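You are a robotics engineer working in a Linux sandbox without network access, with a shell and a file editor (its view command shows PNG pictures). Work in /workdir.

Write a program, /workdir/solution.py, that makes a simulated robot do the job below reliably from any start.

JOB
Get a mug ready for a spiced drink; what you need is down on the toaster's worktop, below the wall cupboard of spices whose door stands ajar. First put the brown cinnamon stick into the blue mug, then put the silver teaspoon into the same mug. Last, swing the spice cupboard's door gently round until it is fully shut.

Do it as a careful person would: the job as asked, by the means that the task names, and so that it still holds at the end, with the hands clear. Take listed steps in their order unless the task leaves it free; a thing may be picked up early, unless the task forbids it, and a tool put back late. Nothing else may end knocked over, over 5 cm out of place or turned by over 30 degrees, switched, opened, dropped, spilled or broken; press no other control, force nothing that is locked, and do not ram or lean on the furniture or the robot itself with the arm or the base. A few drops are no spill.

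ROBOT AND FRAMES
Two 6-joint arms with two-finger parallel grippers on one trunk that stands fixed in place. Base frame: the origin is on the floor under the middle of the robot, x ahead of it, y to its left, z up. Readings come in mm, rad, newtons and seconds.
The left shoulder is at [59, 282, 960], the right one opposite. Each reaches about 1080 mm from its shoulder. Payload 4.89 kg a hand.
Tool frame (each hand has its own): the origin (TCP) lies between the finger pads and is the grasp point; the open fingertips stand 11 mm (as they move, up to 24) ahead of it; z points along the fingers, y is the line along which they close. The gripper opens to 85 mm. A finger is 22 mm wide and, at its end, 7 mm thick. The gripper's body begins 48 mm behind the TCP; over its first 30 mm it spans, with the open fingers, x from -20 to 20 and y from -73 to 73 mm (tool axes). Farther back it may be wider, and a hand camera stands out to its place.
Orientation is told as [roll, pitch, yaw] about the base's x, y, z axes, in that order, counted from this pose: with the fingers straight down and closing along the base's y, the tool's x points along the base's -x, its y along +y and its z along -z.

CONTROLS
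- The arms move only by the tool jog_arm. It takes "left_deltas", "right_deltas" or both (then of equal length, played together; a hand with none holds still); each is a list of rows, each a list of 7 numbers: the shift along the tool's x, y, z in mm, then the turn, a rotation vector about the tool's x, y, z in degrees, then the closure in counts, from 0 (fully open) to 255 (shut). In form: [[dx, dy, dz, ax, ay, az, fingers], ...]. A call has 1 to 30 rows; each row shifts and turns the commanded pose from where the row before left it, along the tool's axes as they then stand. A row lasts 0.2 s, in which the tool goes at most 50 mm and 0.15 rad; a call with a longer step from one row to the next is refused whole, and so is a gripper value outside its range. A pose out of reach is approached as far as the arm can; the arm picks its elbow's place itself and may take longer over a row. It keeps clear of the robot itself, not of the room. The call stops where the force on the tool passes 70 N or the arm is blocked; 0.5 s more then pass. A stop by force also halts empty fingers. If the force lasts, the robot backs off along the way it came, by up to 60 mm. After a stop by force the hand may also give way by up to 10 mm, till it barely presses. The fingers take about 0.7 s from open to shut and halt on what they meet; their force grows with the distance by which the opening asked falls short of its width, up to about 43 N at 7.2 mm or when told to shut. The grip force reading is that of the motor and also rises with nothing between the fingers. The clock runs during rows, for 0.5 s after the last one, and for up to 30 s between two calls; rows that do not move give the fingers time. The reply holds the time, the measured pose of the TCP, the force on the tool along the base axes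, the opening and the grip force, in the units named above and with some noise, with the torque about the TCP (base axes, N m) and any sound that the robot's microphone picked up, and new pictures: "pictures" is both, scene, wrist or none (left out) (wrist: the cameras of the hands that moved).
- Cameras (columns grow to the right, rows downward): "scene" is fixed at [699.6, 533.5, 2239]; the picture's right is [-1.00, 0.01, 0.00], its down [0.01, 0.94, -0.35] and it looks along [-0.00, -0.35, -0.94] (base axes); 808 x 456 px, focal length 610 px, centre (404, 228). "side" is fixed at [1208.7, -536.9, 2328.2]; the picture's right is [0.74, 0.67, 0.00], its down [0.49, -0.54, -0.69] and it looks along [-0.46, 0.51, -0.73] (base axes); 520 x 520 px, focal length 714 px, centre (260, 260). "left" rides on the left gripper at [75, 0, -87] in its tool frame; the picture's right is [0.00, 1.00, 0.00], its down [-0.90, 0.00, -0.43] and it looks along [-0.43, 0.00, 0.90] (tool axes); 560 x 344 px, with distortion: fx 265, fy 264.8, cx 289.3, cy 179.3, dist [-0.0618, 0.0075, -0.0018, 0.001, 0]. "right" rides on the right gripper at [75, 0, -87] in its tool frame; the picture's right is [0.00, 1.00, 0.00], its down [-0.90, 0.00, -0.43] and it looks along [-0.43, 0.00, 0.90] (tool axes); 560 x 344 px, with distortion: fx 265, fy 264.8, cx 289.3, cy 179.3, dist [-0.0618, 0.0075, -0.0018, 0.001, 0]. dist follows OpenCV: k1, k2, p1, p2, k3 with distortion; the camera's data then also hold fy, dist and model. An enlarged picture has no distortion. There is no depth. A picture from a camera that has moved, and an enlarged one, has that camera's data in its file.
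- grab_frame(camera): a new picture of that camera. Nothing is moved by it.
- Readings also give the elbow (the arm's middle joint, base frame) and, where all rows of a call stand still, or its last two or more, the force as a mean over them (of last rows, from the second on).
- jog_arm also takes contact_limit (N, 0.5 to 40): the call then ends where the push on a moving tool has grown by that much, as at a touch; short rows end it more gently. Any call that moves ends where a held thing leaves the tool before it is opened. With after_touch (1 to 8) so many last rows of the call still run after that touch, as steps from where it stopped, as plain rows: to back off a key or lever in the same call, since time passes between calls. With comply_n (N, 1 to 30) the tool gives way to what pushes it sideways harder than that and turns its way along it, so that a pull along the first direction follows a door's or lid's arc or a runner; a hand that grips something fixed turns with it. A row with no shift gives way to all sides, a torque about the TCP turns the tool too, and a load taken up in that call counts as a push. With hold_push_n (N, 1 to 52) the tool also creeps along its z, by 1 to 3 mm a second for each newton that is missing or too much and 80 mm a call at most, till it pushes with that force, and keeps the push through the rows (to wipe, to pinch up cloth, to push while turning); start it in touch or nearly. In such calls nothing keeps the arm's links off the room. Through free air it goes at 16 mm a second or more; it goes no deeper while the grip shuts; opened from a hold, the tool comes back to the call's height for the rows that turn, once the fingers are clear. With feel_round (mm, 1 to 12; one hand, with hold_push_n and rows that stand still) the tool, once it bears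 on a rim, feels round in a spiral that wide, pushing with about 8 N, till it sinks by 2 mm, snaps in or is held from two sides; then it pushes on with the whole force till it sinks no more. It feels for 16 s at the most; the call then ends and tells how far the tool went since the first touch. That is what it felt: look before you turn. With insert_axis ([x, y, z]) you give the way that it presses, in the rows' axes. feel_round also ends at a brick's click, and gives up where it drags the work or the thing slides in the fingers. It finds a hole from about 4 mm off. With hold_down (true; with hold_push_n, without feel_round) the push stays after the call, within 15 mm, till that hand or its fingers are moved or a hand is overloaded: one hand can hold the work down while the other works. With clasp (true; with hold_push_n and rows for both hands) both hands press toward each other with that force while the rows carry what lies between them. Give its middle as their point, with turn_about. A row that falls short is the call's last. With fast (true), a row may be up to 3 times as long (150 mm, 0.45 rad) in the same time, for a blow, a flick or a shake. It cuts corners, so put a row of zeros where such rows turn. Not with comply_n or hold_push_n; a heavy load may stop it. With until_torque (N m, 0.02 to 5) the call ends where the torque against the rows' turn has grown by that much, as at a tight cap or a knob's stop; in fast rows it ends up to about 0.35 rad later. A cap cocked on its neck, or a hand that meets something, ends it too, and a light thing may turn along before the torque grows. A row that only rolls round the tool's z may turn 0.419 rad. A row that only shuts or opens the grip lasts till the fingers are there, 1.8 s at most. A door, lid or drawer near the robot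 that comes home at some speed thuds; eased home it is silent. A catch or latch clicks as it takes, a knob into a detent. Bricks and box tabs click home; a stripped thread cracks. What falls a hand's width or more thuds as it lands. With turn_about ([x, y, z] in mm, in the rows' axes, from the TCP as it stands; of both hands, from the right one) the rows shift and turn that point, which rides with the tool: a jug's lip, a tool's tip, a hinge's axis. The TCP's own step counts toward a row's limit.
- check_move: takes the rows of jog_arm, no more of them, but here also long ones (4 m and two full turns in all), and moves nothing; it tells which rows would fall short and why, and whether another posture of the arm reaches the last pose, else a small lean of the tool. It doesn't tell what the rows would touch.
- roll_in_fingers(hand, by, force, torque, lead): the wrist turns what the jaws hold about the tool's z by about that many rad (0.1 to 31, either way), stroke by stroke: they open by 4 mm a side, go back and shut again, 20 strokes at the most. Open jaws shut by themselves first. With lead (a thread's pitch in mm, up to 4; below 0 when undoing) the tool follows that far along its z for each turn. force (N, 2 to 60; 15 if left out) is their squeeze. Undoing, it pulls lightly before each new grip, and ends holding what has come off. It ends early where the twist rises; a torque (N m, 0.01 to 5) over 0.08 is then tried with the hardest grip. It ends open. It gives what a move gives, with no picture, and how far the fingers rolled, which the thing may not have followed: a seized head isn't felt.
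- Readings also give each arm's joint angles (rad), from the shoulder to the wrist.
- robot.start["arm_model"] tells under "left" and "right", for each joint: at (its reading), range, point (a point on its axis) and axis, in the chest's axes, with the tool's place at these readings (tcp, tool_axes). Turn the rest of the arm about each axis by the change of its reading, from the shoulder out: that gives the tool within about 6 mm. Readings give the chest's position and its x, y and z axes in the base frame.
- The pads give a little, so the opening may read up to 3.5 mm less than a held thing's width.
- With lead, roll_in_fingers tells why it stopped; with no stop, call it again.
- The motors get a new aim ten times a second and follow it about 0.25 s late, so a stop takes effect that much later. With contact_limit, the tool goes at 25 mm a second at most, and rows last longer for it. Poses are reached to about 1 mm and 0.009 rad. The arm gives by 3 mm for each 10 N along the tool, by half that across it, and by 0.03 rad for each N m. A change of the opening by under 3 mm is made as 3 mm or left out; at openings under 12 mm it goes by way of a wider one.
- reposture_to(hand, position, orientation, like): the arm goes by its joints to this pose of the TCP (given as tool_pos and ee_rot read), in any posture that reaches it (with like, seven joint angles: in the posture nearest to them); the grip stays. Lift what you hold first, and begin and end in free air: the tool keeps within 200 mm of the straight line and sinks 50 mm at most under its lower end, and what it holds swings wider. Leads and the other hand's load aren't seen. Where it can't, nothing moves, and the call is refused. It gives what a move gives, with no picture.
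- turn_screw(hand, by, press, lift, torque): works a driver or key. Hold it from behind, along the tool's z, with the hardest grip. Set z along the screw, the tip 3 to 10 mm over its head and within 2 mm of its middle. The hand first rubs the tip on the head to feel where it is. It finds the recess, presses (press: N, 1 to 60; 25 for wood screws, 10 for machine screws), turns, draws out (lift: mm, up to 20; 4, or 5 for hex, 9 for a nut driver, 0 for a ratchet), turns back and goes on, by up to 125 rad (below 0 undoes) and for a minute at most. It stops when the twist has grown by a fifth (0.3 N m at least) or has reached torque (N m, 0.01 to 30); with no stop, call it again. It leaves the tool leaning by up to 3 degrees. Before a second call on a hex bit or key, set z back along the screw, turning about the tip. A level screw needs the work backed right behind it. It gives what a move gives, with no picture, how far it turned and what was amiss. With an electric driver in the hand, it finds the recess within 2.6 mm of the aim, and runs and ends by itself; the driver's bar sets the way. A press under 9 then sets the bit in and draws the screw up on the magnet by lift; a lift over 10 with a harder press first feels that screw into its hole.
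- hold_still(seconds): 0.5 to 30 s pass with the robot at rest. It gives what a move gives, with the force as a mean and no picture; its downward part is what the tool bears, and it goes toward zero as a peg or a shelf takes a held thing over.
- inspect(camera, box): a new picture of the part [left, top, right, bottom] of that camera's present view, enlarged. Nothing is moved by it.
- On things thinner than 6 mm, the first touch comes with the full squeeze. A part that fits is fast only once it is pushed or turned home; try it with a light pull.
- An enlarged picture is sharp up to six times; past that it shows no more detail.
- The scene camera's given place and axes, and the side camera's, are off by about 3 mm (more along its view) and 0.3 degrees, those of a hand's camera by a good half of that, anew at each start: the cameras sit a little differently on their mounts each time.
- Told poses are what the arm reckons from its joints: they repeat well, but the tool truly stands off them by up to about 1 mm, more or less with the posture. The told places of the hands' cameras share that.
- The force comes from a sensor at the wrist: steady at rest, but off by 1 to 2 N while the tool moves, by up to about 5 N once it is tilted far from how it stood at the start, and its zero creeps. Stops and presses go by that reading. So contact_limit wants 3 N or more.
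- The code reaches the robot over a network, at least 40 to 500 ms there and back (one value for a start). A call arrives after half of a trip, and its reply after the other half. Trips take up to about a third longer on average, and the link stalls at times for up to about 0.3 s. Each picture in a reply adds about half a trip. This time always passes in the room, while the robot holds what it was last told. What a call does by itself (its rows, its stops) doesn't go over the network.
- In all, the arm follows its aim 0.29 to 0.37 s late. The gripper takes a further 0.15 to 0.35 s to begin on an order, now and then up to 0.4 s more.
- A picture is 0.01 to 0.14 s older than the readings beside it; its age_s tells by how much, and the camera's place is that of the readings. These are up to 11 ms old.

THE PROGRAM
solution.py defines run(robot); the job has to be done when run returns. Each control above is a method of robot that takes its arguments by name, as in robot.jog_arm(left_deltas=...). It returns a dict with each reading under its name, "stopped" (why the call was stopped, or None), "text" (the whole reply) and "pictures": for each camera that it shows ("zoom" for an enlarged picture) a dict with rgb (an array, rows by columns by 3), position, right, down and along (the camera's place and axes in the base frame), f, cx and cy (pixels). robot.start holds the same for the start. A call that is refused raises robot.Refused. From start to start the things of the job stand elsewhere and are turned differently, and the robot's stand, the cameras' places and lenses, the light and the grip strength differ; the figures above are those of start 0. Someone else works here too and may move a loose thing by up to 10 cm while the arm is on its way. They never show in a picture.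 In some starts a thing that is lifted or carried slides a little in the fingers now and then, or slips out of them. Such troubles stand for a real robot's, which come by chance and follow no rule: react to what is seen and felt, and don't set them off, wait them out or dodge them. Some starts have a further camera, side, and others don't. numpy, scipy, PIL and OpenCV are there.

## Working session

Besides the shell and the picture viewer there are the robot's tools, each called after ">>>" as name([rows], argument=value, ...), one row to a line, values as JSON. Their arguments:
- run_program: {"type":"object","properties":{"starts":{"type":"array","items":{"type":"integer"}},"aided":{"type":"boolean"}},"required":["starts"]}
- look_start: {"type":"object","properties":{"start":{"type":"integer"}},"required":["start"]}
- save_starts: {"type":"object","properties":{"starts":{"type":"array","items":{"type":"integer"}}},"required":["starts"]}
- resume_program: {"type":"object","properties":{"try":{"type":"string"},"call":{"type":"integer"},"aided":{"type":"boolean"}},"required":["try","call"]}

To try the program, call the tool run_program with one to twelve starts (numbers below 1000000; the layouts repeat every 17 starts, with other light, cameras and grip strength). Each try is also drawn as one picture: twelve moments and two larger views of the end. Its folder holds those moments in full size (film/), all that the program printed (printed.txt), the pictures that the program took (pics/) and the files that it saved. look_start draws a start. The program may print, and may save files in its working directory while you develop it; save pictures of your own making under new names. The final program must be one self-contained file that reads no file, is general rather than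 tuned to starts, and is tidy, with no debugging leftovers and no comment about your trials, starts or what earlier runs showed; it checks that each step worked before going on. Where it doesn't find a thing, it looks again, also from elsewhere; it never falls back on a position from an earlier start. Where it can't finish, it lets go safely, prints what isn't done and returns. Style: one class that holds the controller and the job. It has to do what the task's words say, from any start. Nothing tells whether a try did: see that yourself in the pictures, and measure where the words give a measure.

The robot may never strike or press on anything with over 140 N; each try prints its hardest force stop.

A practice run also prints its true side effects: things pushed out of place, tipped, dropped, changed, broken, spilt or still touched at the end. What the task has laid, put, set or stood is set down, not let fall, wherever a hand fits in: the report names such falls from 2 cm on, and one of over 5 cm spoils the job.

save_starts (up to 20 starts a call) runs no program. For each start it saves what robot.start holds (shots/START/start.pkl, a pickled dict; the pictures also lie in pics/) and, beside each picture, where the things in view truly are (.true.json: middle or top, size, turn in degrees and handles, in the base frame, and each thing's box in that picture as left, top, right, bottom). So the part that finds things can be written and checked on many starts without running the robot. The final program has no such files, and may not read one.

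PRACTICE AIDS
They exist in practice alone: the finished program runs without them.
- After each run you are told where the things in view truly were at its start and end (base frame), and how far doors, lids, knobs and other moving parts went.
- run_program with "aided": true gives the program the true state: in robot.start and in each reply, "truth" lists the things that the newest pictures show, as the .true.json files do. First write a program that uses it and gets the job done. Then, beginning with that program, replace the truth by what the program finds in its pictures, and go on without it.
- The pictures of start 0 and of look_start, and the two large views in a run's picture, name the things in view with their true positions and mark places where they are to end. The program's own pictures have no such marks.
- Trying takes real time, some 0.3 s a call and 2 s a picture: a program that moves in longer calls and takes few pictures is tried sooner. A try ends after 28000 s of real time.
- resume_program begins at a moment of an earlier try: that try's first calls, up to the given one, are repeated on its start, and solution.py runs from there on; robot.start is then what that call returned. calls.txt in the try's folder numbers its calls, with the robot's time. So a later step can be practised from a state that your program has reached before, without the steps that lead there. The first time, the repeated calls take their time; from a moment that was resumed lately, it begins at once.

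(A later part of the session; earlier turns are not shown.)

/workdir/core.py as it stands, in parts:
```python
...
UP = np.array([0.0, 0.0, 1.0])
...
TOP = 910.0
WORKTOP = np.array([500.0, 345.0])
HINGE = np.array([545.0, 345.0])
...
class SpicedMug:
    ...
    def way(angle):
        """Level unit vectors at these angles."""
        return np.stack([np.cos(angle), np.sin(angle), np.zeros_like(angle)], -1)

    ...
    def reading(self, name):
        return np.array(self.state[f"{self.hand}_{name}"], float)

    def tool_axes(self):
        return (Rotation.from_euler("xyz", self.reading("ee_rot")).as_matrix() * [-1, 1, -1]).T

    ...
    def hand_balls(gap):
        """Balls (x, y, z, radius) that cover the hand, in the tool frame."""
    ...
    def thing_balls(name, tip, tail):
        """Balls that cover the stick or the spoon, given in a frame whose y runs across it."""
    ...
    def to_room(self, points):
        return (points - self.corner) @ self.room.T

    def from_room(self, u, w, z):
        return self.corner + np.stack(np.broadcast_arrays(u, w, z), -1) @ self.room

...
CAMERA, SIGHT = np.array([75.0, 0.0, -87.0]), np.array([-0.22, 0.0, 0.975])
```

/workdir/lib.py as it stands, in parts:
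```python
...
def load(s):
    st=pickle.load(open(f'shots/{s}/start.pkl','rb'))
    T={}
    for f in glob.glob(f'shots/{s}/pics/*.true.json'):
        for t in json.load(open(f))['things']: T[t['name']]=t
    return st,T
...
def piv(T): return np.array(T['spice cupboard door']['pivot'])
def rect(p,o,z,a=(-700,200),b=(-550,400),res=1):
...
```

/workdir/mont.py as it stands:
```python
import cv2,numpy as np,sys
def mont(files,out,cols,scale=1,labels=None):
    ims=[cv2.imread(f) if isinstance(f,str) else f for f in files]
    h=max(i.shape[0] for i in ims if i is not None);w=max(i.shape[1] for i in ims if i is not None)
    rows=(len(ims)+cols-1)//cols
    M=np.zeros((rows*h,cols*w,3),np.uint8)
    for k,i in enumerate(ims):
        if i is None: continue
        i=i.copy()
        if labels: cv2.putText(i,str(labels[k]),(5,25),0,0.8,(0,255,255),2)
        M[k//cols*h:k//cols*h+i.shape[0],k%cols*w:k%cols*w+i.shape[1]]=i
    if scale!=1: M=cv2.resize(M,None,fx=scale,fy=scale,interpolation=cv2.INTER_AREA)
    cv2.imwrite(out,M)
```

View /workdir/v/a.png

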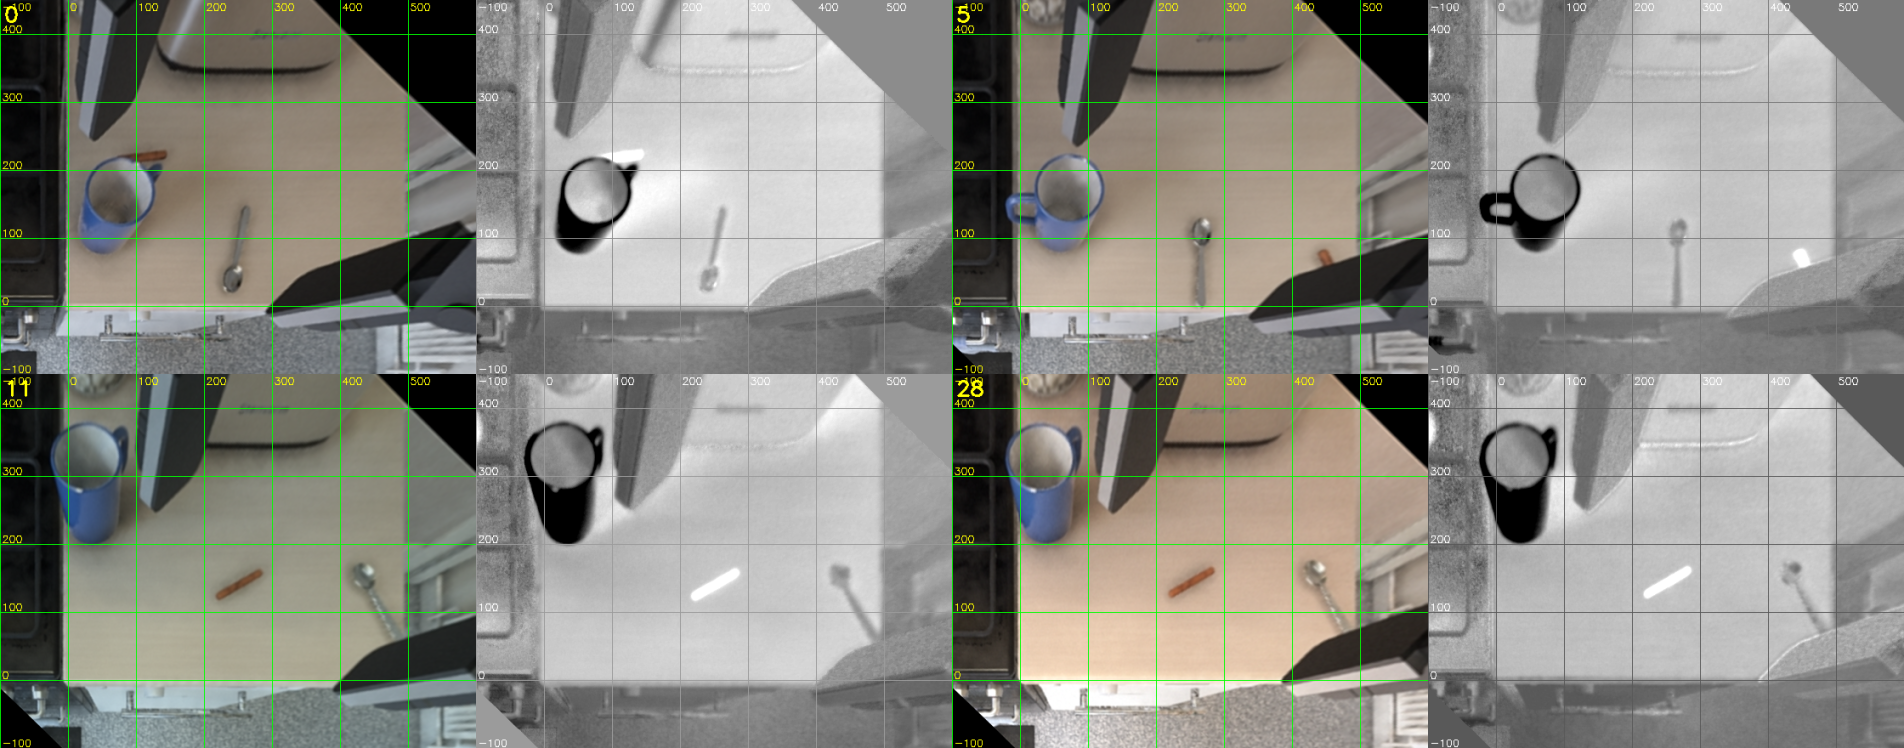

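```bash
cd /workdir && cat > see.py <<'E'
from core import *
from scipy.ndimage import map_coordinates
EDGES = np.array([[-8.0, -5.0], [497.0, 345.0]])
class See(SpicedMug):
    @staticmethod
    def project(picture, points):
        """Pixels (column, row) of points, and whether the picture holds them."""
        local = (points - picture["position"]) @ np.array([picture[k] for k in ("right", "down", "along")]).T
        x, y = (np.clip(local[..., i] / np.maximum(local[..., 2], 1e-6), -2, 2) for i in (0, 1))
        k1, k2, p1, p2, k3 = picture.get("dist", np.zeros(5))
        r2 = x * x + y * y
        gain = 1 + r2 * (k1 + r2 * (k2 + r2 * k3))
        column = picture["cx"] + picture["f"] * (x * gain + 2 * p1 * x * y + p2 * (r2 + 2 * x * x))
        row = picture["cy"] + picture.get("fy", picture["f"]) * (y * gain + p1 * (r2 + 2 * y * y) + 2 * p2 * x * y)
        height, width = picture["rgb"].shape[:2]
        inside = (column > 1) & (column < width - 2) & (row > 1) & (row < height - 2)
        return column.astype(np.float32) - 0.5, row.astype(np.float32) - 0.5, inside

    def colours(self, picture, points):
        """Log colours of a hand picture at a grid of points, and which of these the hand leaves in sight."""
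        column, row, clear = self.project(picture, points)
        rgb = cv2.remap(picture["rgb"].astype(np.float32), column, row, cv2.INTER_LINEAR)
        balls = self.hand_balls(float(self.reading("gripper_width")))
        balls = balls[balls[:, 2] > CAMERA[2]]
        if self.load is not None:
            balls = np.vstack([balls, self.thing_balls(*self.load)])
        rays = (points - picture["position"]).astype(np.float32)
        rays /= np.linalg.norm(rays, axis=-1, keepdims=True)
        for centre, radius in zip(self.reading("tool_pos") + balls[:, :3] @ self.tool_axes() - picture["position"], balls[:, 3]):
            clear &= rays @ centre.astype(np.float32) < np.sqrt(centre @ centre - (radius + 2) ** 2)
        return np.log(rgb + 12), clear

    @staticmethod
    def grid(low, high, cell):
        return np.stack(np.meshgrid(np.arange(low[0], high[0], cell), np.arange(low[1], high[1], cell)), -1)

    @staticmethod
    def match(field, grid, points, weights, shrink, turns):
        """Fit a template of weighted points to a map: its score, place and angle."""
        origin, cell = grid[0, 0], grid[0, 1, 0] - grid[0, 0, 0]
        field = field.astype(np.float32)
        coarse = cv2.blur(field, (shrink, shrink))[::shrink, ::shrink]
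        reach = int(np.linalg.norm(points, axis=1).max() / cell / shrink) + 1

        def turned(angle):
            return points @ np.array([[np.cos(angle), np.sin(angle)], [-np.sin(angle), np.cos(angle)]])

        def misfit(guess):
            at = (turned(guess[2] / reach / shrink / cell) + guess[:2] - origin) / cell
            return -map_coordinates(field, at.T[::-1], order=1) @ weights

        peaks = []
        for angle in turns:
            kernel = np.zeros((2 * reach + 1,) * 2, np.float32)
            np.add.at(kernel, tuple(np.rint(turned(angle) / cell / shrink).astype(int).T[::-1] + reach), weights)
            _, peak, _, at = cv2.minMaxLoc(cv2.filter2D(coarse, -1, kernel, borderType=cv2.BORDER_CONSTANT))
            peaks.append((-peak, *(origin + np.array(at) * cell * shrink), angle * reach * shrink * cell))
        fits = [minimize(misfit, peak[1:], method="Nelder-Mead", options=dict(
            initial_simplex=peak[1:] + cell * shrink * np.eye(4, 3), xatol=0.1, fatol=1e-4)) for peak in sorted(peaks)[:5]]
        best = min(fits, key=lambda fit: fit.fun)
        return -best.fun, best.x[:2], best.x[2] / reach / shrink / cell

    def find_worktop(self, picture):
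        """Set the room's frame by the edges of the pale wooden worktop."""
        grid = self.grid((100, -600), (1300, 900), 2.5)
        logs, clear = self.colours(picture, np.dstack([grid, np.full(grid.shape[:2], TOP)]))
        whole = picture["rgb"] + 12.0
        warm = np.exp(logs[..., 0]) - np.median(whole[..., 0] / whole[..., 2]) * np.exp(logs[..., 2])
        field = np.where(clear, np.clip(warm / np.percentile(warm[clear], 90), 0, 1), 0.4)
        (left, front), (right, back) = EDGES
        points, weights = [], []
        for first, last, inward in (((left + 20, front), (right - 50, front), (0, 1)),
                                    ((left, front + 20), (left, back - 20), (1, 0)),
                                    ((right, front + 50), (right, back), (-1, 0))):
            for depth in (-24, -12, -6, -3, 3, 6, 12, 24):
                points += list(np.linspace(first, last, 50) + depth * np.array(inward) - WORKTOP / 2)
                weights += [np.sign(depth) / 600] * 50
        score, middle, angle = self.match(field, grid, np.array(points), np.array(weights), 4, np.radians(np.arange(-120, 61, 3)))
        self.room = np.array([self.way(angle), self.way(angle + np.pi / 2), UP])
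        self.corner = np.append(middle, 0) - np.append(WORKTOP / 2, 0) @ self.room
        self.field=field
        return score
E
cat > t2.py <<'E'
from lib import *
from see import *
import time,os
class R:
    def __init__(s,st): s.start=st
E_=[]
for s in sorted(map(int,os.listdir('shots'))):
    st,T=load(s);c=See(R(st));t=time.time()
    sc=c.find_worktop(st['pictures']['left'])
    o=piv(T)-545*U-345*W
    e=[(c.corner-o)@U,(c.corner-o)@W,np.degrees(np.arctan2(c.room[0,1],c.room[0,0]))+45]
    E_.append(e);print(s,round(sc,2),np.round(e,1),np.round(c.from_room(*HINGE,0.)-piv(T)),round(time.time()-t,1))
print(np.mean(E_,0),np.std(E_,0))
cv2.imwrite('v/a.png',np.uint8(c.field*255))
E
python3 t2.py
```

```text
0 0.34 [4.6 2.  0. ] [ 5. -1.  0.] 0.2
1 0.32 [6.5 9.1 0.5] [12.  7.  0.] 0.2
2 0.37 [ 6.2 -0.5  0.2] [ 5. -2.  0.] 0.2
3 0.35 [4.8 2.  0.8] [7. 7. 0.] 0.2
4 0.53 [4.3 1.1 0.3] [5. 1. 0.] 0.2
5 0.47 [-2.1 -1.4  0.2] [-2.  3.  0.] 0.2
6 0.47 [ 1.1 -0.1  1.4] [ 4. 14.  0.] 0.2
7 0.59 [ 2.3  2.1 -0.4] [ 2. -4.  0.] 0.2
8 0.58 [ 5.2 -3.1  0.3] [ 2. -3.  0.] 0.2
9 0.36 [ 2.7 -0.6 -0.1] [ 1. -4.  0.] 0.2
10 0.47 [-1.2  6.3 -0.4] [3. 1. 0.] 0.2
11 0.55 [ 0.2 -1.7  0.5] [0. 4. 0.] 0.2
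12 0.57 [-4.4  2.3 -0. ] [-2.  4.  0.] 0.2
13 0.48 [2.6 1.3 0.5] [4. 5. 0.] 0.2
14 0.6 [ 1.4 -3.3  0.1] [-1. -2.  0.] 0.2
15 0.46 [-3.  -0.5  0.2] [-2.  4.  0.] 0.2
16 0.46 [-0.5  0.8 -0.1] [-0. -0.  0.] 0.2
17 0.34 [ 4.  -1.   0.3] [ 3. -1.  0.] 0.2
18 0.37 [4.7 1.3 0. ] [ 4. -2.  0.] 0.2
19 0.39 [ 2.9 -0.4  0. ] [ 2. -2.  0.] 0.2
20 0.36 [ 3.3 -1.7  0.3] [2. 0. 0.] 0.2
21 0.51 [3.3 3.9 0.1] [5. 2. 0.] 0.2
22 0.46 [-4.   2.1 -0. ] [-1.  4.  0.] 0.2
23 0.47 [-5.9  2.5 -0.1] [-3.  5.  0.] 0.2
24 0.61 [4.  1.2 0.2] [4. 0. 0.] 0.2
25 0.57 [-0.4  0.7  0.1] [1. 2. 0.] 0.2
26 0.37 [5.  8.6 0.6] [11.  9.  0.] 0.2
27 0.46 [-3.4  3.8 -0.2] [-0.  3.  0.] 0.2
28 0.5 [-0.8  6.6  0.4] [ 5. 10.  0.] 0.2
29 0.59 [5.9 0.1 0.5] [6. 2. 0.] 0.2
30 0.48 [ 1.2 -2.   1.2] [ 2. 11.  0.] 0.2
31 0.61 [ 1.4  2.8 -0.1] [3. 0. 0.] 0.2
32 0.51 [ 0.9 -3.1  0.6] [-0.  4.  0.] 0.2
33 0.49 [-6.8  2.4 -0. ] [-3.  6.  0.] 0.2
34 0.34 [ 1.2 -0.6 -0.2] [-0. -4.  0.] 0.2
35 0.33 [ 7.3 -0.5  0.8] [7. 4. 0.] 0.2
36 0.36 [ 4.1  0.6 -0.1] [ 3. -3.  0.] 0.2
[1.58693636 1.15942648 0.2302129 ] [3.53882196 2.91236145 0.38525197]
```

```bash
cd /workdir && cat > logs.py <<'E'
from lib import *
import os
def items(tags=None,runs=None):
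    runs=runs or sorted(glob.glob('runs/009_start*'))
    for r in runs:
        if not os.path.exists(r+'/log.pkl'): continue
        s=int(r.split('start')[1]);st,T0=load(s%17)
        for k,l in enumerate(pickle.load(open(r+'/log.pkl','rb'))):
            if (tags is None or l['tag'] in tags): yield s,k,st,T0,l
class R:
    def __init__(s,st): s.start=st
def setup(C,st,T0,l=None):
    c=C(R(st));c.room=np.array([U,W,Z]);c.corner=piv(T0)-545*U-345*W;c.door=np.radians(35)
    if l: c.state=l['state'];c.load=l['load']
    return c
def truemug(T):
    m=T['blue mug'];a=np.radians(m['yaw']);return np.array([*m['centre'][:2],0])-19.5*np.array([np.cos(a),np.sin(a),0]),a
E
cat > show4.py <<'E'
from logs import *
from see import *
def prof(c,p):
    out=[]
    for first,last,inward in (((20,0),(450,0),(0,1)),((0,20),(0,330),(1,0)),((500,50),(500,340),(-1,0))):
        g=np.linspace(first,last,60)[:,None]+np.arange(-25,26.)[:,None]*inward
        logs,clear=c.colours(p,c.from_room(g[...,0],g[...,1],TOP))
        whole=p['rgb']+12.
        warm=np.exp(logs[...,0])-np.median(whole[...,0]/whole[...,2])*np.exp(logs[...,2])
        d=np.gradient(cv2.blur(warm,(3,3)),axis=1);ok=clear.all(1)&(d.max(1)>2)
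        at=d.argmax(1)[ok]-25
        out.append('%5.1f+-%3.1f n%2d'%(np.median(at),np.median(abs(at-np.median(at))),ok.sum()) if ok.any() else ' '*14)
    return out,c.to_room(np.array(p['position'])).round()
for s in range(0,37,2):
    st,T=load(s);c=setup(See,st,T);print(s,*prof(c,st['pictures']['left']))
for s,k,st,T0,l in items(['survey','check']):
    c=setup(See,st,T0,l);print(s,l['tag'],*prof(c,l['pic']))
E
python3 show4.py
```

```text
0 [' -5.0+-0.0 n35', ' -4.0+-0.0 n38', '              '] [ -35.  -76. 1317.]
2 [' -6.0+-0.0 n35', ' -4.0+-1.0 n29', '              '] [ -35.  -77. 1317.]
4 [' -5.0+-0.0 n48', ' -2.0+-1.5 n32', '  1.0+-0.0 n22'] [  65.  -77. 1317.]
6 [' -4.5+-0.5 n42', ' -4.0+-1.0 n31', '              '] [  14.  -76. 1316.]
8 [' -9.0+-1.0 n49', ' -2.0+-0.0 n34', ' -2.0+-1.0 n22'] [  65.  -78. 1317.]
10 ['  0.0+-1.0 n42', '  2.0+-1.0 n54', '  2.5+-1.5 n 6'] [  15.  -77. 1317.]
12 [' -7.0+-0.0 n49', ' -3.0+-0.0 n60', ' 11.0+-1.0 n34'] [  64.  -78. 1316.]
14 [' -9.0+-0.0 n49', ' -2.0+-0.0 n35', '  1.0+-1.5 n 8'] [  64.  -78. 1317.]
16 [' -7.0+-0.0 n42', '  2.0+-0.0 n21', '              '] [  16.  -78. 1316.]
18 [' -8.0+-0.0 n35', ' -2.0+-1.0 n39', '              '] [ -35.  -77. 1317.]
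20 [' -8.0+-0.0 n35', ' -6.5+-0.5 n28', '              '] [ -36.  -77. 1317.]
22 [' -5.0+-0.0 n42', ' -2.0+-1.0 n13', '              '] [  16.  -77. 1316.]
24 [' -5.0+-0.0 n49', ' -2.0+-0.0 n20', ' -1.0+-0.0 n22'] [  64.  -78. 1317.]
26 ['  5.0+-1.0 n36', ' -2.0+-1.0 n41', '              '] [ -36.  -77. 1317.]
28 [' -4.0+-0.0 n49', ' -1.0+-1.0 n53', '  6.0+-1.0 n24'] [  65.  -77. 1317.]
30 [' -6.0+-0.0 n42', ' -2.0+-1.0 n32', '              '] [  14.  -77. 1317.]
32 [' -8.0+-0.0 n43', ' -2.0+-0.0 n46', '              '] [  15.  -78. 1317.]
34 [' -9.0+-1.0 n35', ' -8.0+-0.0 n41', '              '] [ -36.  -77. 1316.]
36 [' -6.0+-0.0 n35', ' -6.0+-1.0 n41', '              '] [ -34.  -76. 1316.]
1 survey [' -1.0+-0.0 n26', '              ', '  1.0+-1.0 n39'] [  90.  -38. 1110.]
1 survey [' -2.0+-1.0 n26', '              ', '  1.0+-1.0 n39'] [  91.  -39. 1111.]
1 check ['  1.0+-0.0 n39', '              ', ' -2.0+-1.0 n40'] [  41.  124. 1128.]
2 survey [' -6.0+-0.0 n26', '              ', ' -2.5+-0.5 n 2'] [  90.  -40. 1109.]
2 survey [' -6.0+-0.5 n26', '              ', ' -1.0+-1.0 n 3'] [  91.  -40. 1109.]
2 check ['  0.0+-1.0 n31', '              ', ' -1.5+-0.5 n10'] [  70.  184. 1128.]
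3 survey [' -5.0+-0.0 n26', '              ', ' -3.0+-1.0 n24'] [  91.  -39. 1110.]
3 survey [' -5.0+-0.0 n26', '              ', ' -5.0+-2.0 n21'] [  92.  -39. 1109.]
3 survey [' -5.0+-0.0 n26', '              ', ' -4.0+-2.0 n22'] [  91.  -38. 1110.]
3 survey [' -5.0+-0.0 n26', '              ', ' -3.0+-0.5 n22'] [  91.  -38. 1110.]
3 check ['  3.0+-0.0 n 3', '  5.5+-6.5 n18', ' -2.0+-0.0 n12'] [  16.  193. 1185.]
4 survey [' -7.0+-0.0 n24', '  1.0+-1.0 n 9', '  3.0+-1.0 n29'] [ 108.  -50. 1110.]
4 survey [' -7.0+-0.0 n23', '  0.0+-0.0 n 9', '  2.0+-1.0 n27'] [ 108.  -50. 1110.]
4 check ['  1.0+-0.0 n54', '  0.0+-1.0 n48', '              '] [ -12.   41. 1144.]
5 survey [' -8.0+-0.0 n25', '              ', ' 14.5+-8.5 n 4'] [  99.  -44. 1110.]
5 survey [' -8.0+-0.0 n25', ' -8.0+-0.0 n 1', '              '] [  99.  -45. 1109.]
5 check ['  0.0+-0.0 n51', ' -4.0+-1.0 n14', '              '] [   2.   67. 1145.]
6 survey ['  1.0+-1.0 n25', '              ', '  9.0+-1.0 n32'] [  98.  -44. 1111.]
6 survey [' -5.0+-1.0 n25', '              ', '  7.0+-2.0 n29'] [  97.  -45. 1110.]
6 check ['              ', ' -3.0+-0.0 n28', '  8.0+-0.0 n 8'] [  37.  181. 1155.]
7 survey ['-10.0+-0.0 n24', ' -3.0+-0.0 n14', '  7.0+-1.0 n25'] [ 107.  -52. 1110.]
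7 survey ['-10.0+-0.0 n24', ' -3.0+-0.0 n11', '  6.0+-1.0 n24'] [ 106.  -50. 1109.]
7 check ['  0.0+-0.0 n32', ' -3.0+-0.0 n21', '  6.0+-0.0 n29'] [  30.  100. 1179.]
8 survey ['-11.0+-1.0 n24', ' 12.0+-1.0 n10', '  0.0+-0.5 n12'] [ 107.  -51. 1110.]
8 survey ['-11.0+-1.0 n24', ' 11.0+-1.0 n13', '  0.0+-2.0 n13'] [ 109.  -52. 1110.]
8 check ['              ', ' -1.0+-0.0 n22', ' -3.0+-0.0 n11'] [  57.  207. 1155.]
```

```bash
cd /workdir && python3 - <<'E'
s=open('see.py').read()
a=s.index('    def find_worktop');
s=s[:a]+'''    def woodiness(self, picture, points):
        """How much like pale wood the picture is at these points (0 to 1), and which of them are in sight."""
        logs, clear = self.colours(picture, points)
        whole = np.log(picture["rgb"] + 12.0)
        warmth, light = logs[..., 0] - logs[..., 2], logs[..., 1]
        grey, wood = np.percentile((whole[..., 0] - whole[..., 2])[whole[..., 1] > np.median(whole[..., 1])], [15, 90])
        dim = np.percentile(whole[..., 1], 90) - 1.3
        return np.clip((warmth - grey) / max(wood - grey, 0.1) * 1.3 - 0.15, 0, 1) * np.clip((light - dim) / 0.5, 0, 1), clear

    def find_worktop(self, picture):
        """Set the room's frame by the worktop's outline; tells whether it was there."""
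        grid = self.grid((100, -600), (1300, 900), 5.0)
        wood, clear = self.woodiness(picture, np.dstack([grid, np.full(grid.shape[:2], TOP)]))
        depths = np.array([-30, -20, -10, 10, 20, 30])
        points = np.array([np.linspace(first, last, 50) + depth * inward - WORKTOP / 2
                           for depth in depths for first, last, inward in EDGES]).reshape(-1, 2)
        weights = np.repeat(np.sign(depths), 150) / 450
        score, middle, angle = self.match(np.where(clear, wood, 0.5), grid, points, weights, 2,
                                          np.radians(np.arange(-120, 61, 3)))
        self.set_room(*middle, angle)
        self.field=np.where(clear, wood, 0.5)
        self.marks=np.zeros((0,5))
        self.c0=self.corner
        self.trace_edges(picture)
        return score

    def set_room(self, x, y, angle):
        self.room = np.array([self.way(angle), self.way(angle + np.pi / 2), UP])
        self.corner = np.array([x, y, 0]) - np.append(WORKTOP / 2, 0) @ self.room

    def trace_edges(self, picture):
        """Refine the room's frame with the points of the worktop's edges that this picture shows."""
        camera = self.to_room(np.array(picture["position"]))[:2]
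        for first, last, inward in EDGES:
            strip = np.linspace(first, last, 50)[:, None] + np.arange(-22, 23.0)[:, None] * inward
            front_shows = inward[1] > 0 > camera[1]
            points = self.from_room(strip[..., 0], strip[..., 1], TOP - SLAB * front_shows)
            wood, clear = self.woodiness(picture, points)
            rise = np.gradient(cv2.blur(wood, (5, 3)), axis=1)
            good = clear.all(1) & (wood[:, -8:].mean(1) > wood[:, :8].mean(1) + 0.4)
            found = points[np.arange(50), rise.argmax(1), :2][good]
            self.marks = np.vstack([self.marks, np.c_[found, np.tile([*inward, first @ inward], (len(found), 1))]])
            self.dbg=getattr(self,'dbg',[])+[(np.median((self.to_room(np.c_[found,found[:,0]])[:,:2]-first)@inward).round(1) if len(found) else None,len(found))]

        def gaps(guess):
            self.set_room(*guess[:2], guess[2] / 300)
            return (((self.marks[:, :2] - self.corner[:2]) @ self.room[:2, :2].T) * self.marks[:, 2:4]).sum(1) - self.marks[:, 4]

        guess = [*self.from_room(*WORKTOP / 2, 0.0)[:2], 300 * np.arctan2(self.room[0, 1], self.room[0, 0])]
        gaps(least_squares(gaps, guess, loss="cauchy", f_scale=2.0).x)
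'''
s=s.replace("EDGES = np.array([[-8.0, -5.0], [497.0, 345.0]])","from scipy.optimize import least_squares\nSLAB=30\nEDGES = np.array([[[20, 0], [450, 0], [0, 1]], [[-3, 20], [-3, 330], [1, 0]], [[500, 50], [500, 345], [-1, 0]]], float)")
open('see.py','w').write(s)
E
cat > t2.py <<'E'
from logs import *
from see import *
import time,os
E_=[];F=[]
def err(c,T):
    o=piv(T)-545*U-345*W
    return [(c.corner-o)@U,(c.corner-o)@W,np.degrees(np.arctan2(c.room[0,1],c.room[0,0]))+45,*(c.from_room(*HINGE,0.)-piv(T))[:2]]
for s in sorted(map(int,os.listdir('shots'))):
    st,T=load(s);c=See(R(st));t=time.time()
    sc=c.find_worktop(st['pictures']['left'])
    e=err(c,T);F.append(np.uint8(np.dstack([c.field]*3)*255))
    E_.append(e);print(s,round(sc,2),np.round(e,1),[n for _,n in c.dbg],end=' ')
    if 1<=s<=8:
        for s_,k,_,_,l in items(['survey'],[f'runs/009_start{s}']):
            c.state=l['state'];c.trace_edges(l['pic']);print(np.round(err(c,T),1),end='');break
    print()
print(np.mean(E_,0),np.std(E_,0))
mont(F[:16],'v/a.png',8)
E
python3 t2.py
```

```text
0 0.45 [-3.1  0.7 -0.  -1.8  2.1] [32, 37, 0] 
1 0.43 [-4.2 12.4 -0.3  5.1  8.9] [32, 35, 0] [-4.4 15.1 -1.5  3.8 -2.3]
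2 0.49 [-2.4 -0.8  0.1 -1.9  2.6] [32, 38, 0] [-1.  -0.1  0.  -0.8  0.7]
3 0.47 [-4.6  3.9 -0.2 -1.   3.9] [32, 37, 0] [-3.9  3.7 -0.1 -0.4  4.3]
4 0.61 [-1.8 -0.3  0.2 -1.1  2.9] [43, 43, 19] [-1.2  0.   0.1 -0.6  2.1]
5 0.61 [-10.   -2.    0.1  -8.3   6.4] [38, 44, 0] [-8.8 -2.2  0.1 -7.4  6.3]
6 0.62 [-10.9   0.7   0.2  -6.6  10.8] [39, 50, 6] [-8.8  0.1  0.6 -4.8 12.4]
7 0.67 [-7.  -0.8 -0.  -5.6  4.3] [44, 50, 19] [-5.7 -1.1  0.2 -4.3  5.6]
8 0.66 [-4.  -5.7  0.4 -5.8  3.5] [44, 50, 18] [-1.9 -6.3  0.8 -3.9  5.9]
9 0.5 [-6.9 -2.1 -0.2 -6.9  0.7] [33, 37, 0] 
10 0.65 [-6.2  7.5 -0.4 -0.1  5.2] [38, 50, 11] 
11 0.6 [-7.9 -1.9 -0.2 -7.3  2.3] [43, 31, 22] 
12 0.74 [-6.9 -0.4  0.  -5.1  4.8] [44, 50, 35] 
13 0.65 [-9.7  1.2 -0.3 -6.8  4.3] [39, 50, 10] 
14 0.65 [-5.5 -4.1  0.1 -6.6  2. ] [44, 50, 16] 
15 0.59 [-8.9 -1.1 -0.1 -7.2  4.9] [39, 50, 0] 
16 0.63 [-5.1 -1.1  0.  -4.3  3.1] [39, 50, 0] 
17 0.45 [-4.6 -0.2 -0.5 -4.6 -2.1] [33, 35, 0] 
18 0.49 [-3.4 -0.9 -0.1 -3.2  1. ] [32, 37, 0] 
19 0.5 [-5.5 -0.5 -0.1 -4.4  2.9] [32, 37, 0] 
20 0.47 [-5.2 -3.4  0.3 -5.4  4.5] [32, 38, 0] 
21 0.64 [ 2.1 -0.3  0.5  2.4  3.3] [42, 43, 31] 
22 0.6 [-6.8  0.4  0.2 -4.1  7.2] [37, 44, 4] 
23 0.64 [-10.6  -0.4  -0.1  -7.9   6.6] [38, 50, 12] 
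24 0.67 [-3.9  0.4  0.2 -2.   5.2] [44, 50, 19] 
25 0.66 [-2.8 -0.4  0.  -2.1  2.3] [44, 50, 18] 
26 0.51 [-6.  12.5 -0.5  3.3  7.6] [33, 36, 0] 
27 0.63 [-8.8 -0.1  0.1 -6.1  7.1] [38, 50, 0] 
28 0.58 [-4.3  1.6  0.2 -1.5  6.1] [44, 37, 19] 
29 0.73 [-1.5 -0.2 -0.1 -1.4  0. ] [43, 50, 19] 
30 0.63 [-8.1 -1.3  0.3 -5.8  8.5] [38, 50, 0] 
31 0.69 [-7.2 -0.5  0.3 -4.8  7.6] [45, 50, 18] 
32 0.67 [-8.7 -3.7  0.2 -8.4  5.4] [39, 50, 2] 
33 0.68 [-13.3   1.4  -0.5  -9.7   4.9] [39, 50, 13] 
34 0.49 [-6.4 -3.3 -0.  -6.9  2.1] [34, 42, 0] 
35 0.47 [-4.6 -0.4 -0.1 -3.8  1.5] [32, 36, 0] 
36 0.49 [-5.1  0.2 -0.3 -4.3  0.3] [32, 37, 0] 
[-5.94154576  0.18812345 -0.0137094  -4.10792721  4.18505757] [2.98623218 3.64414381 0.24572503 3.30205445 2.72689778]
```

View /workdir/v/a.png

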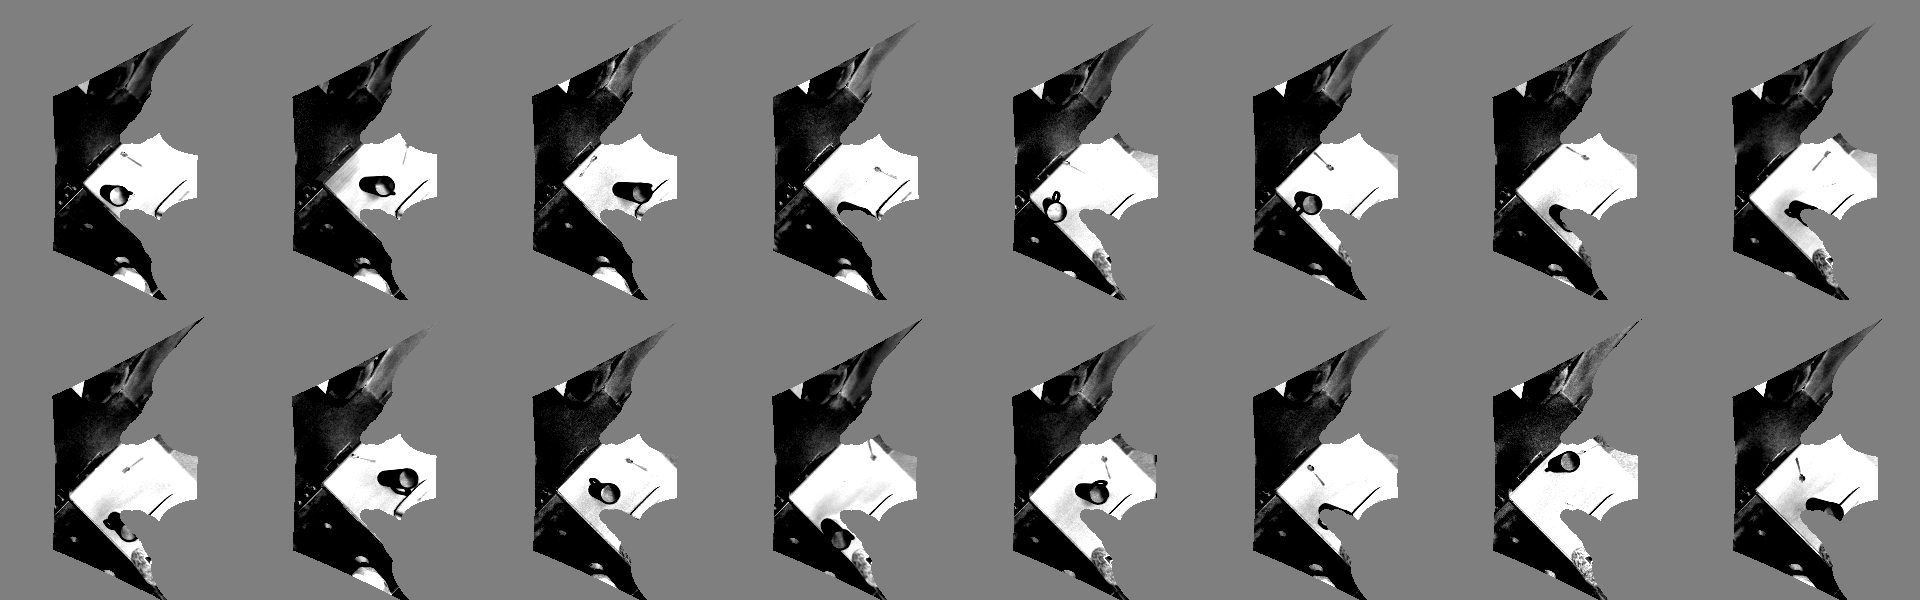

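```bash
cd /workdir && cat > show5.py <<'E'
from logs import *
from see import *
ims=[];lab=[]
for s in (0,1,26,10,8,33,6,21):
    st,T=load(s);c=setup(See,st,T);p=st['pictures']['left'];o=piv(T)-545*U-345*W
    a=rect(p,o,910,(-40,140),(-40,50),0.4);b=rect(p,o,910,(150,330),(300,390),0.4)
    ims.append(np.vstack([a,b]));lab.append(s)
mont(ims,'v/a.png',4,1,lab)
E
python3 show5.py
```

```text
(no output)
```

View /workdir/v/a.png

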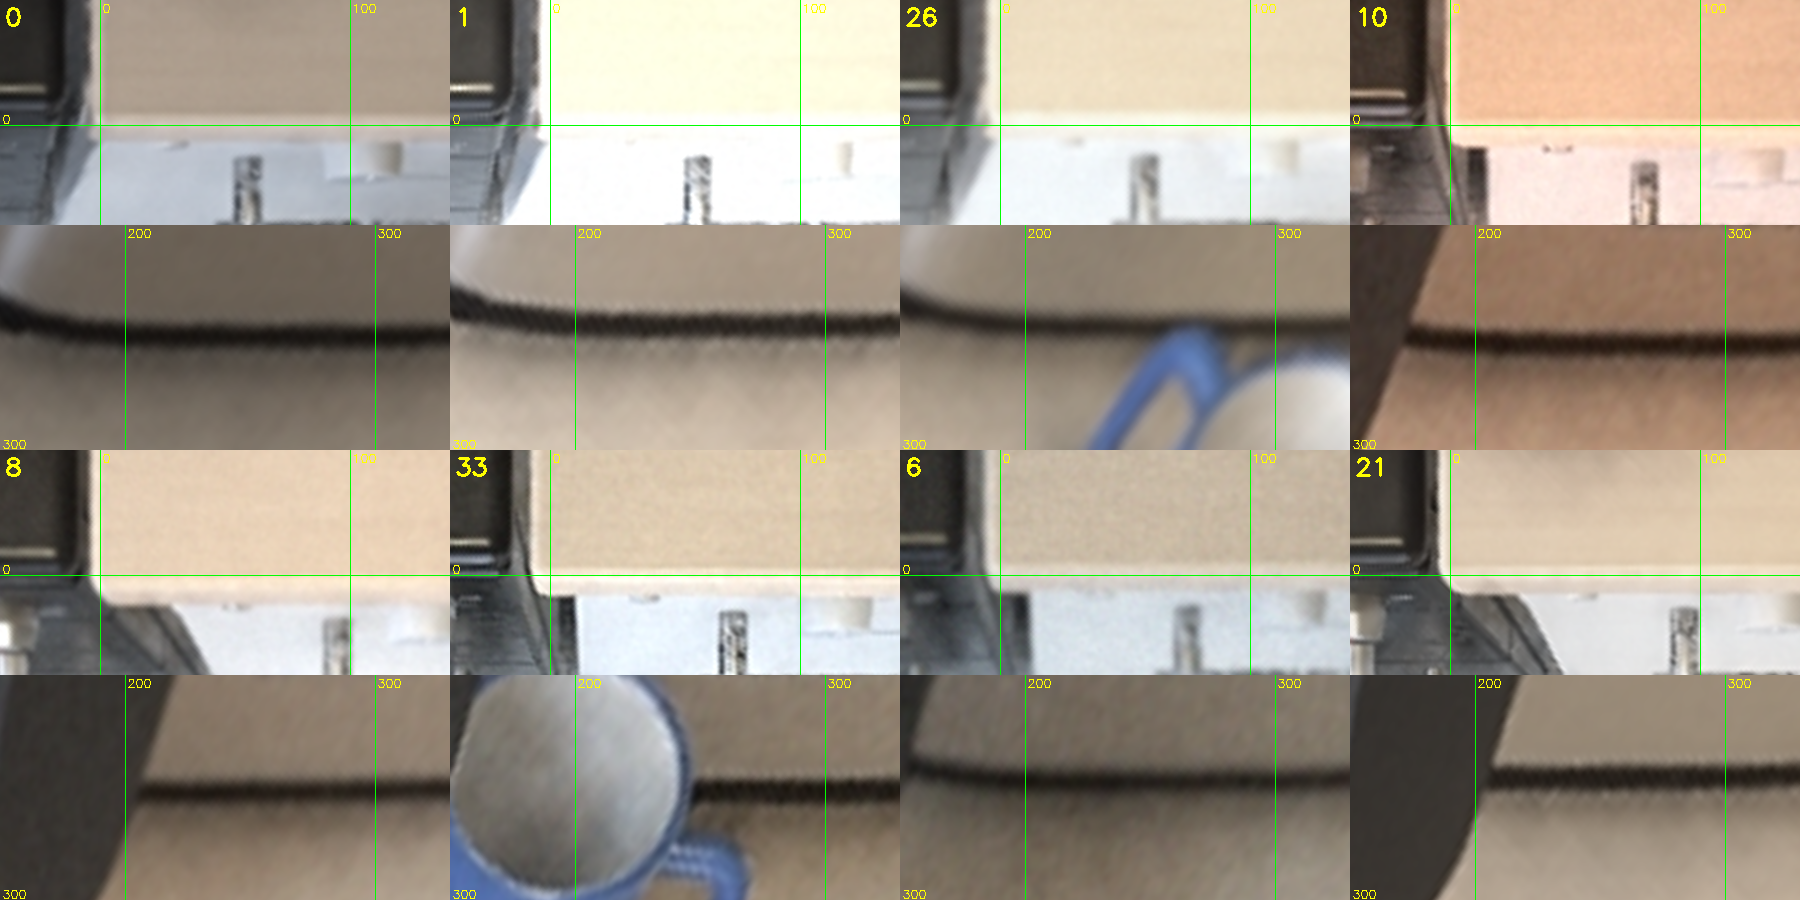

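```bash
cd /workdir && python3 - <<'E'
s=open('see.py').read()
a=s.index('    def woodiness');
s=s[:a]+'''    def find_worktop(self, picture):
        """Set the room's frame by the outline of the pale wooden worktop; tells how well it fits."""
        grid = self.grid((100, -600), (1300, 900), 5.0)
        logs, clear = self.colours(picture, np.dstack([grid, np.full(grid.shape[:2], TOP)]))
        whole = np.log(picture["rgb"] + 12.0)
        lit = whole[whole[..., 1] >= np.median(whole[..., 1])]
        grey, wood = np.percentile(lit[:, 0] - lit[:, 2], [15, 90])
        warm = np.clip((logs[..., 0] - logs[..., 2] - grey) / max(wood - grey, 0.1) * 1.3 - 0.15, 0, 1)
        light = np.clip((logs[..., 1] - np.percentile(lit[:, 1], 80) + 1.3) / 0.5, 0, 1)
        depths = np.array([-30, -20, -10, 10, 20, 30])
        points = [np.linspace(first, last, 50) + depth * inward for depth in depths for first, last, inward in EDGES]
        score, middle, angle = self.match(np.where(clear, warm * light, 0.5), grid, np.vstack(points) - WORKTOP / 2,
                                          np.repeat(np.sign(depths), 150) / 450, 2, np.radians(np.arange(-120, 61, 3)))
        self.set_room(*middle, angle)
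        self.c0=self.corner
        self.trace_borders(picture)
        return score

    def set_room(self, x, y, angle):
        self.room = np.array([self.way(angle), self.way(angle + np.pi / 2), UP])
        self.corner = np.array([x, y, 0]) - np.append(WORKTOP / 2, 0) @ self.room

    def trace_borders(self, picture):
        """Refine the room's frame by where the worktop meets the black cooker and the toaster's black foot."""
        marks = []
        for first, last, inward in BORDERS:
            strip = np.linspace(first, last, 60)[:, None] + np.arange(-24, 25.0)[:, None] * inward
            points = self.from_room(strip[..., 0], strip[..., 1], TOP)
            logs, clear = self.colours(picture, points)
            rise = np.gradient(cv2.blur(np.exp(logs[..., 1]), (3, 3)), axis=1)
            good = clear.all(1) & (rise.max(1) > 3) & (logs[..., 2] - logs[..., 0] < 0.35).all(1)
            marks += [(*point[:2], *inward, first @ inward) for point in points[np.arange(60), rise.argmax(1)][good]]
            self.dbg=getattr(self,'dbg',[])+[(0,good.sum())]
        marks = np.reshape(marks, (-1, 5))
        rough = np.array([*self.from_room(*WORKTOP / 2, 0.0)[:2], 300 * np.arctan2(self.room[0, 1], self.room[0, 0])])

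        def gaps(guess):
            self.set_room(*guess[:2], guess[2] / 300)
            local = (marks[:, :2] - self.corner[:2]) @ self.room[:2, :2].T
            return np.r_[(local * marks[:, 2:4]).sum(1) - marks[:, 4], 0.5 * (guess - rough)]

        gaps(least_squares(gaps, rough, loss="cauchy", f_scale=2.0).x)
'''
s=s.replace("SLAB=30\n","BORDERS = np.array([[[-3, 20], [-3, 330], [1, 0]], [[200, 342], [360, 342], [0, -1]]], float)\n")
s=s.replace("[[[20, 0], [450, 0], [0, 1]], [[-3, 20], [-3, 330], [1, 0]], [[500, 50]","[[[20, -4], [450, -4], [0, 1]], [[-7, 20], [-7, 330], [1, 0]], [[500, 50]")
open('see.py','w').write(s)
E
sed -i 's/c.trace_edges/c.trace_borders/; s/;F.append(.*$//; /^mont/d' t2.py; python3 t2.py
```

```text
0 0.44 [-0.3  1.1  0.1  0.7  1.6] [np.int64(42), np.int64(60)] 
1 0.43 [-1.1  5.5 -0.   3.1  4.5] [np.int64(41), np.int64(60)] [ 0.5  7.2  0.5  6.7 10.8]
2 0.48 [ 0.3  4.3 -0.2  2.9  1.1] [np.int64(43), np.int64(60)] [-1.   9.6 -0.   6.   7.3]
3 0.46 [-0.2  9.8  0.1  7.1  8.4] [np.int64(42), np.int64(60)] [ 1.1 15.3  0.2 12.1 12.2]
4 0.61 [0.4 2.3 0.1 2.1 1.9] [np.int64(41), np.int64(50)] [4.5 4.7 0.6 8.  6.9]
5 0.61 [-5.3 -5.6  0.8 -5.7  8.9] [np.int64(52), np.int64(60)] [-7.  -0.4  0.3 -4.5  7.8]
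6 0.61 [-3.   2.   0.3  0.1  7.3] [np.int64(60), np.int64(60)] [-4.3  6.2 -0.1  1.2  6.6]
7 0.67 [-2.9  2.8  0.1  0.1  4.8] [np.int64(60), np.int64(48)] [-0.2  5.2  0.5  4.7  8.9]
8 0.67 [-0.6 -1.7  0.3 -0.9  2.5] [np.int64(60), np.int64(50)] [ 0.3 -1.3  0.6  0.7  5.5]
9 0.49 [-2.8 -2.4 -0.1 -3.8 -0.3] [np.int64(42), np.int64(46)] 
10 0.64 [ 1.1 -8.5  1.4 -2.   8.2] [np.int64(60), np.int64(60)] 
11 0.6 [-4.6 -0.4  0.1 -3.2  4.2] [np.int64(36), np.int64(47)] 
12 0.73 [-2.4 -3.7  0.  -4.3 -0.8] [np.int64(60), np.int64(47)] 
13 0.64 [-3.1 -3.5  1.2 -1.8 12.9] [np.int64(60), np.int64(60)] 
14 0.65 [-1.4 -1.5  0.1 -1.9  0.8] [np.int64(60), np.int64(51)] 
15 0.59 [-1.3  0.5  0.1 -0.4  2.2] [np.int64(60), np.int64(49)] 
16 0.63 [ 2.6 -0.9  0.2  1.6 -0.6] [np.int64(60), np.int64(41)] 
17 0.44 [-2.  -0.1 -0.1 -1.8 -0.1] [np.int64(42), np.int64(60)] 
18 0.48 [-0.  -3.1  0.3 -1.6  0.7] [np.int64(43), np.int64(60)] 
19 0.49 [-2.1  1.3 -0.2 -1.2 -0.2] [np.int64(43), np.int64(60)] 
20 0.46 [-2.  -3.4  0.4 -2.7  3.8] [np.int64(43), np.int64(60)] 
21 0.64 [-1.4  3.2  0.3  2.1  6.9] [np.int64(48), np.int64(47)] 
22 0.6 [-0.1 -2.4  0.3 -1.1  1.8] [np.int64(51), np.int64(60)] 
23 0.64 [-2.  -8.7  1.7 -3.7 13.7] [np.int64(60), np.int64(60)] 
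24 0.67 [-0.5  4.5  0.2  3.3  5.9] [np.int64(60), np.int64(49)] 
25 0.65 [ 0.5 -2.   0.1 -0.9 -1. ] [np.int64(60), np.int64(50)] 
26 0.5 [-2.5  6.1 -0.2  2.1  4. ] [np.int64(41), np.int64(46)] 
27 0.62 [-1.2  0.9  0.1  0.2  3.1] [np.int64(60), np.int64(60)] 
28 0.58 [ 0.1 -0.2  0.5  1.1  5. ] [np.int64(36), np.int64(47)] 
29 0.72 [ 2.5 -0.2 -0.   1.6 -2. ] [np.int64(60), np.int64(52)] 
30 0.63 [ 0.2 -9.8  1.9 -2.6 13.4] [np.int64(60), np.int64(60)] 
31 0.7 [-3.7  4.6  0.2  1.   7.7] [np.int64(60), np.int64(49)] 
32 0.66 [  1.1 -13.    2.2  -3.4  14.4] [np.int64(60), np.int64(48)] 
33 0.67 [ -3.7 -10.    1.7  -5.8  14.2] [np.int64(60), np.int64(37)] 
34 0.48 [-3.3 -4.6 -0.4 -6.7 -5.8] [np.int64(44), np.int64(60)] 
35 0.46 [-0.7  0.2  0.1 -0.2  1.4] [np.int64(42), np.int64(60)] 
36 0.48 [-2.1  2.  -0.5 -1.4 -3. ] [np.int64(42), np.int64(60)] 
[-1.28515532 -0.9359218   0.3496422  -0.75855815  4.09831051] [1.79757185 4.82453926 0.63957871 2.82735785 5.02395391]
```

```bash
cd /workdir && cat > show5.py <<'E'
from logs import *
from see import *
ims=[];lab=[]
for s in (0,3,10,13,23,30,32,33,8,12):
    st,T=load(s);c=setup(See,st,T);p=st['pictures']['left'];o=piv(T)-545*U-345*W
    a=rect(p,o,910,(-45,45),(-20,400),0.5)
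    ims.append(a);lab.append(s)
mont(ims,'v/a.png',10,1,lab)
E
python3 show5.py
```

```text
(no output)
```

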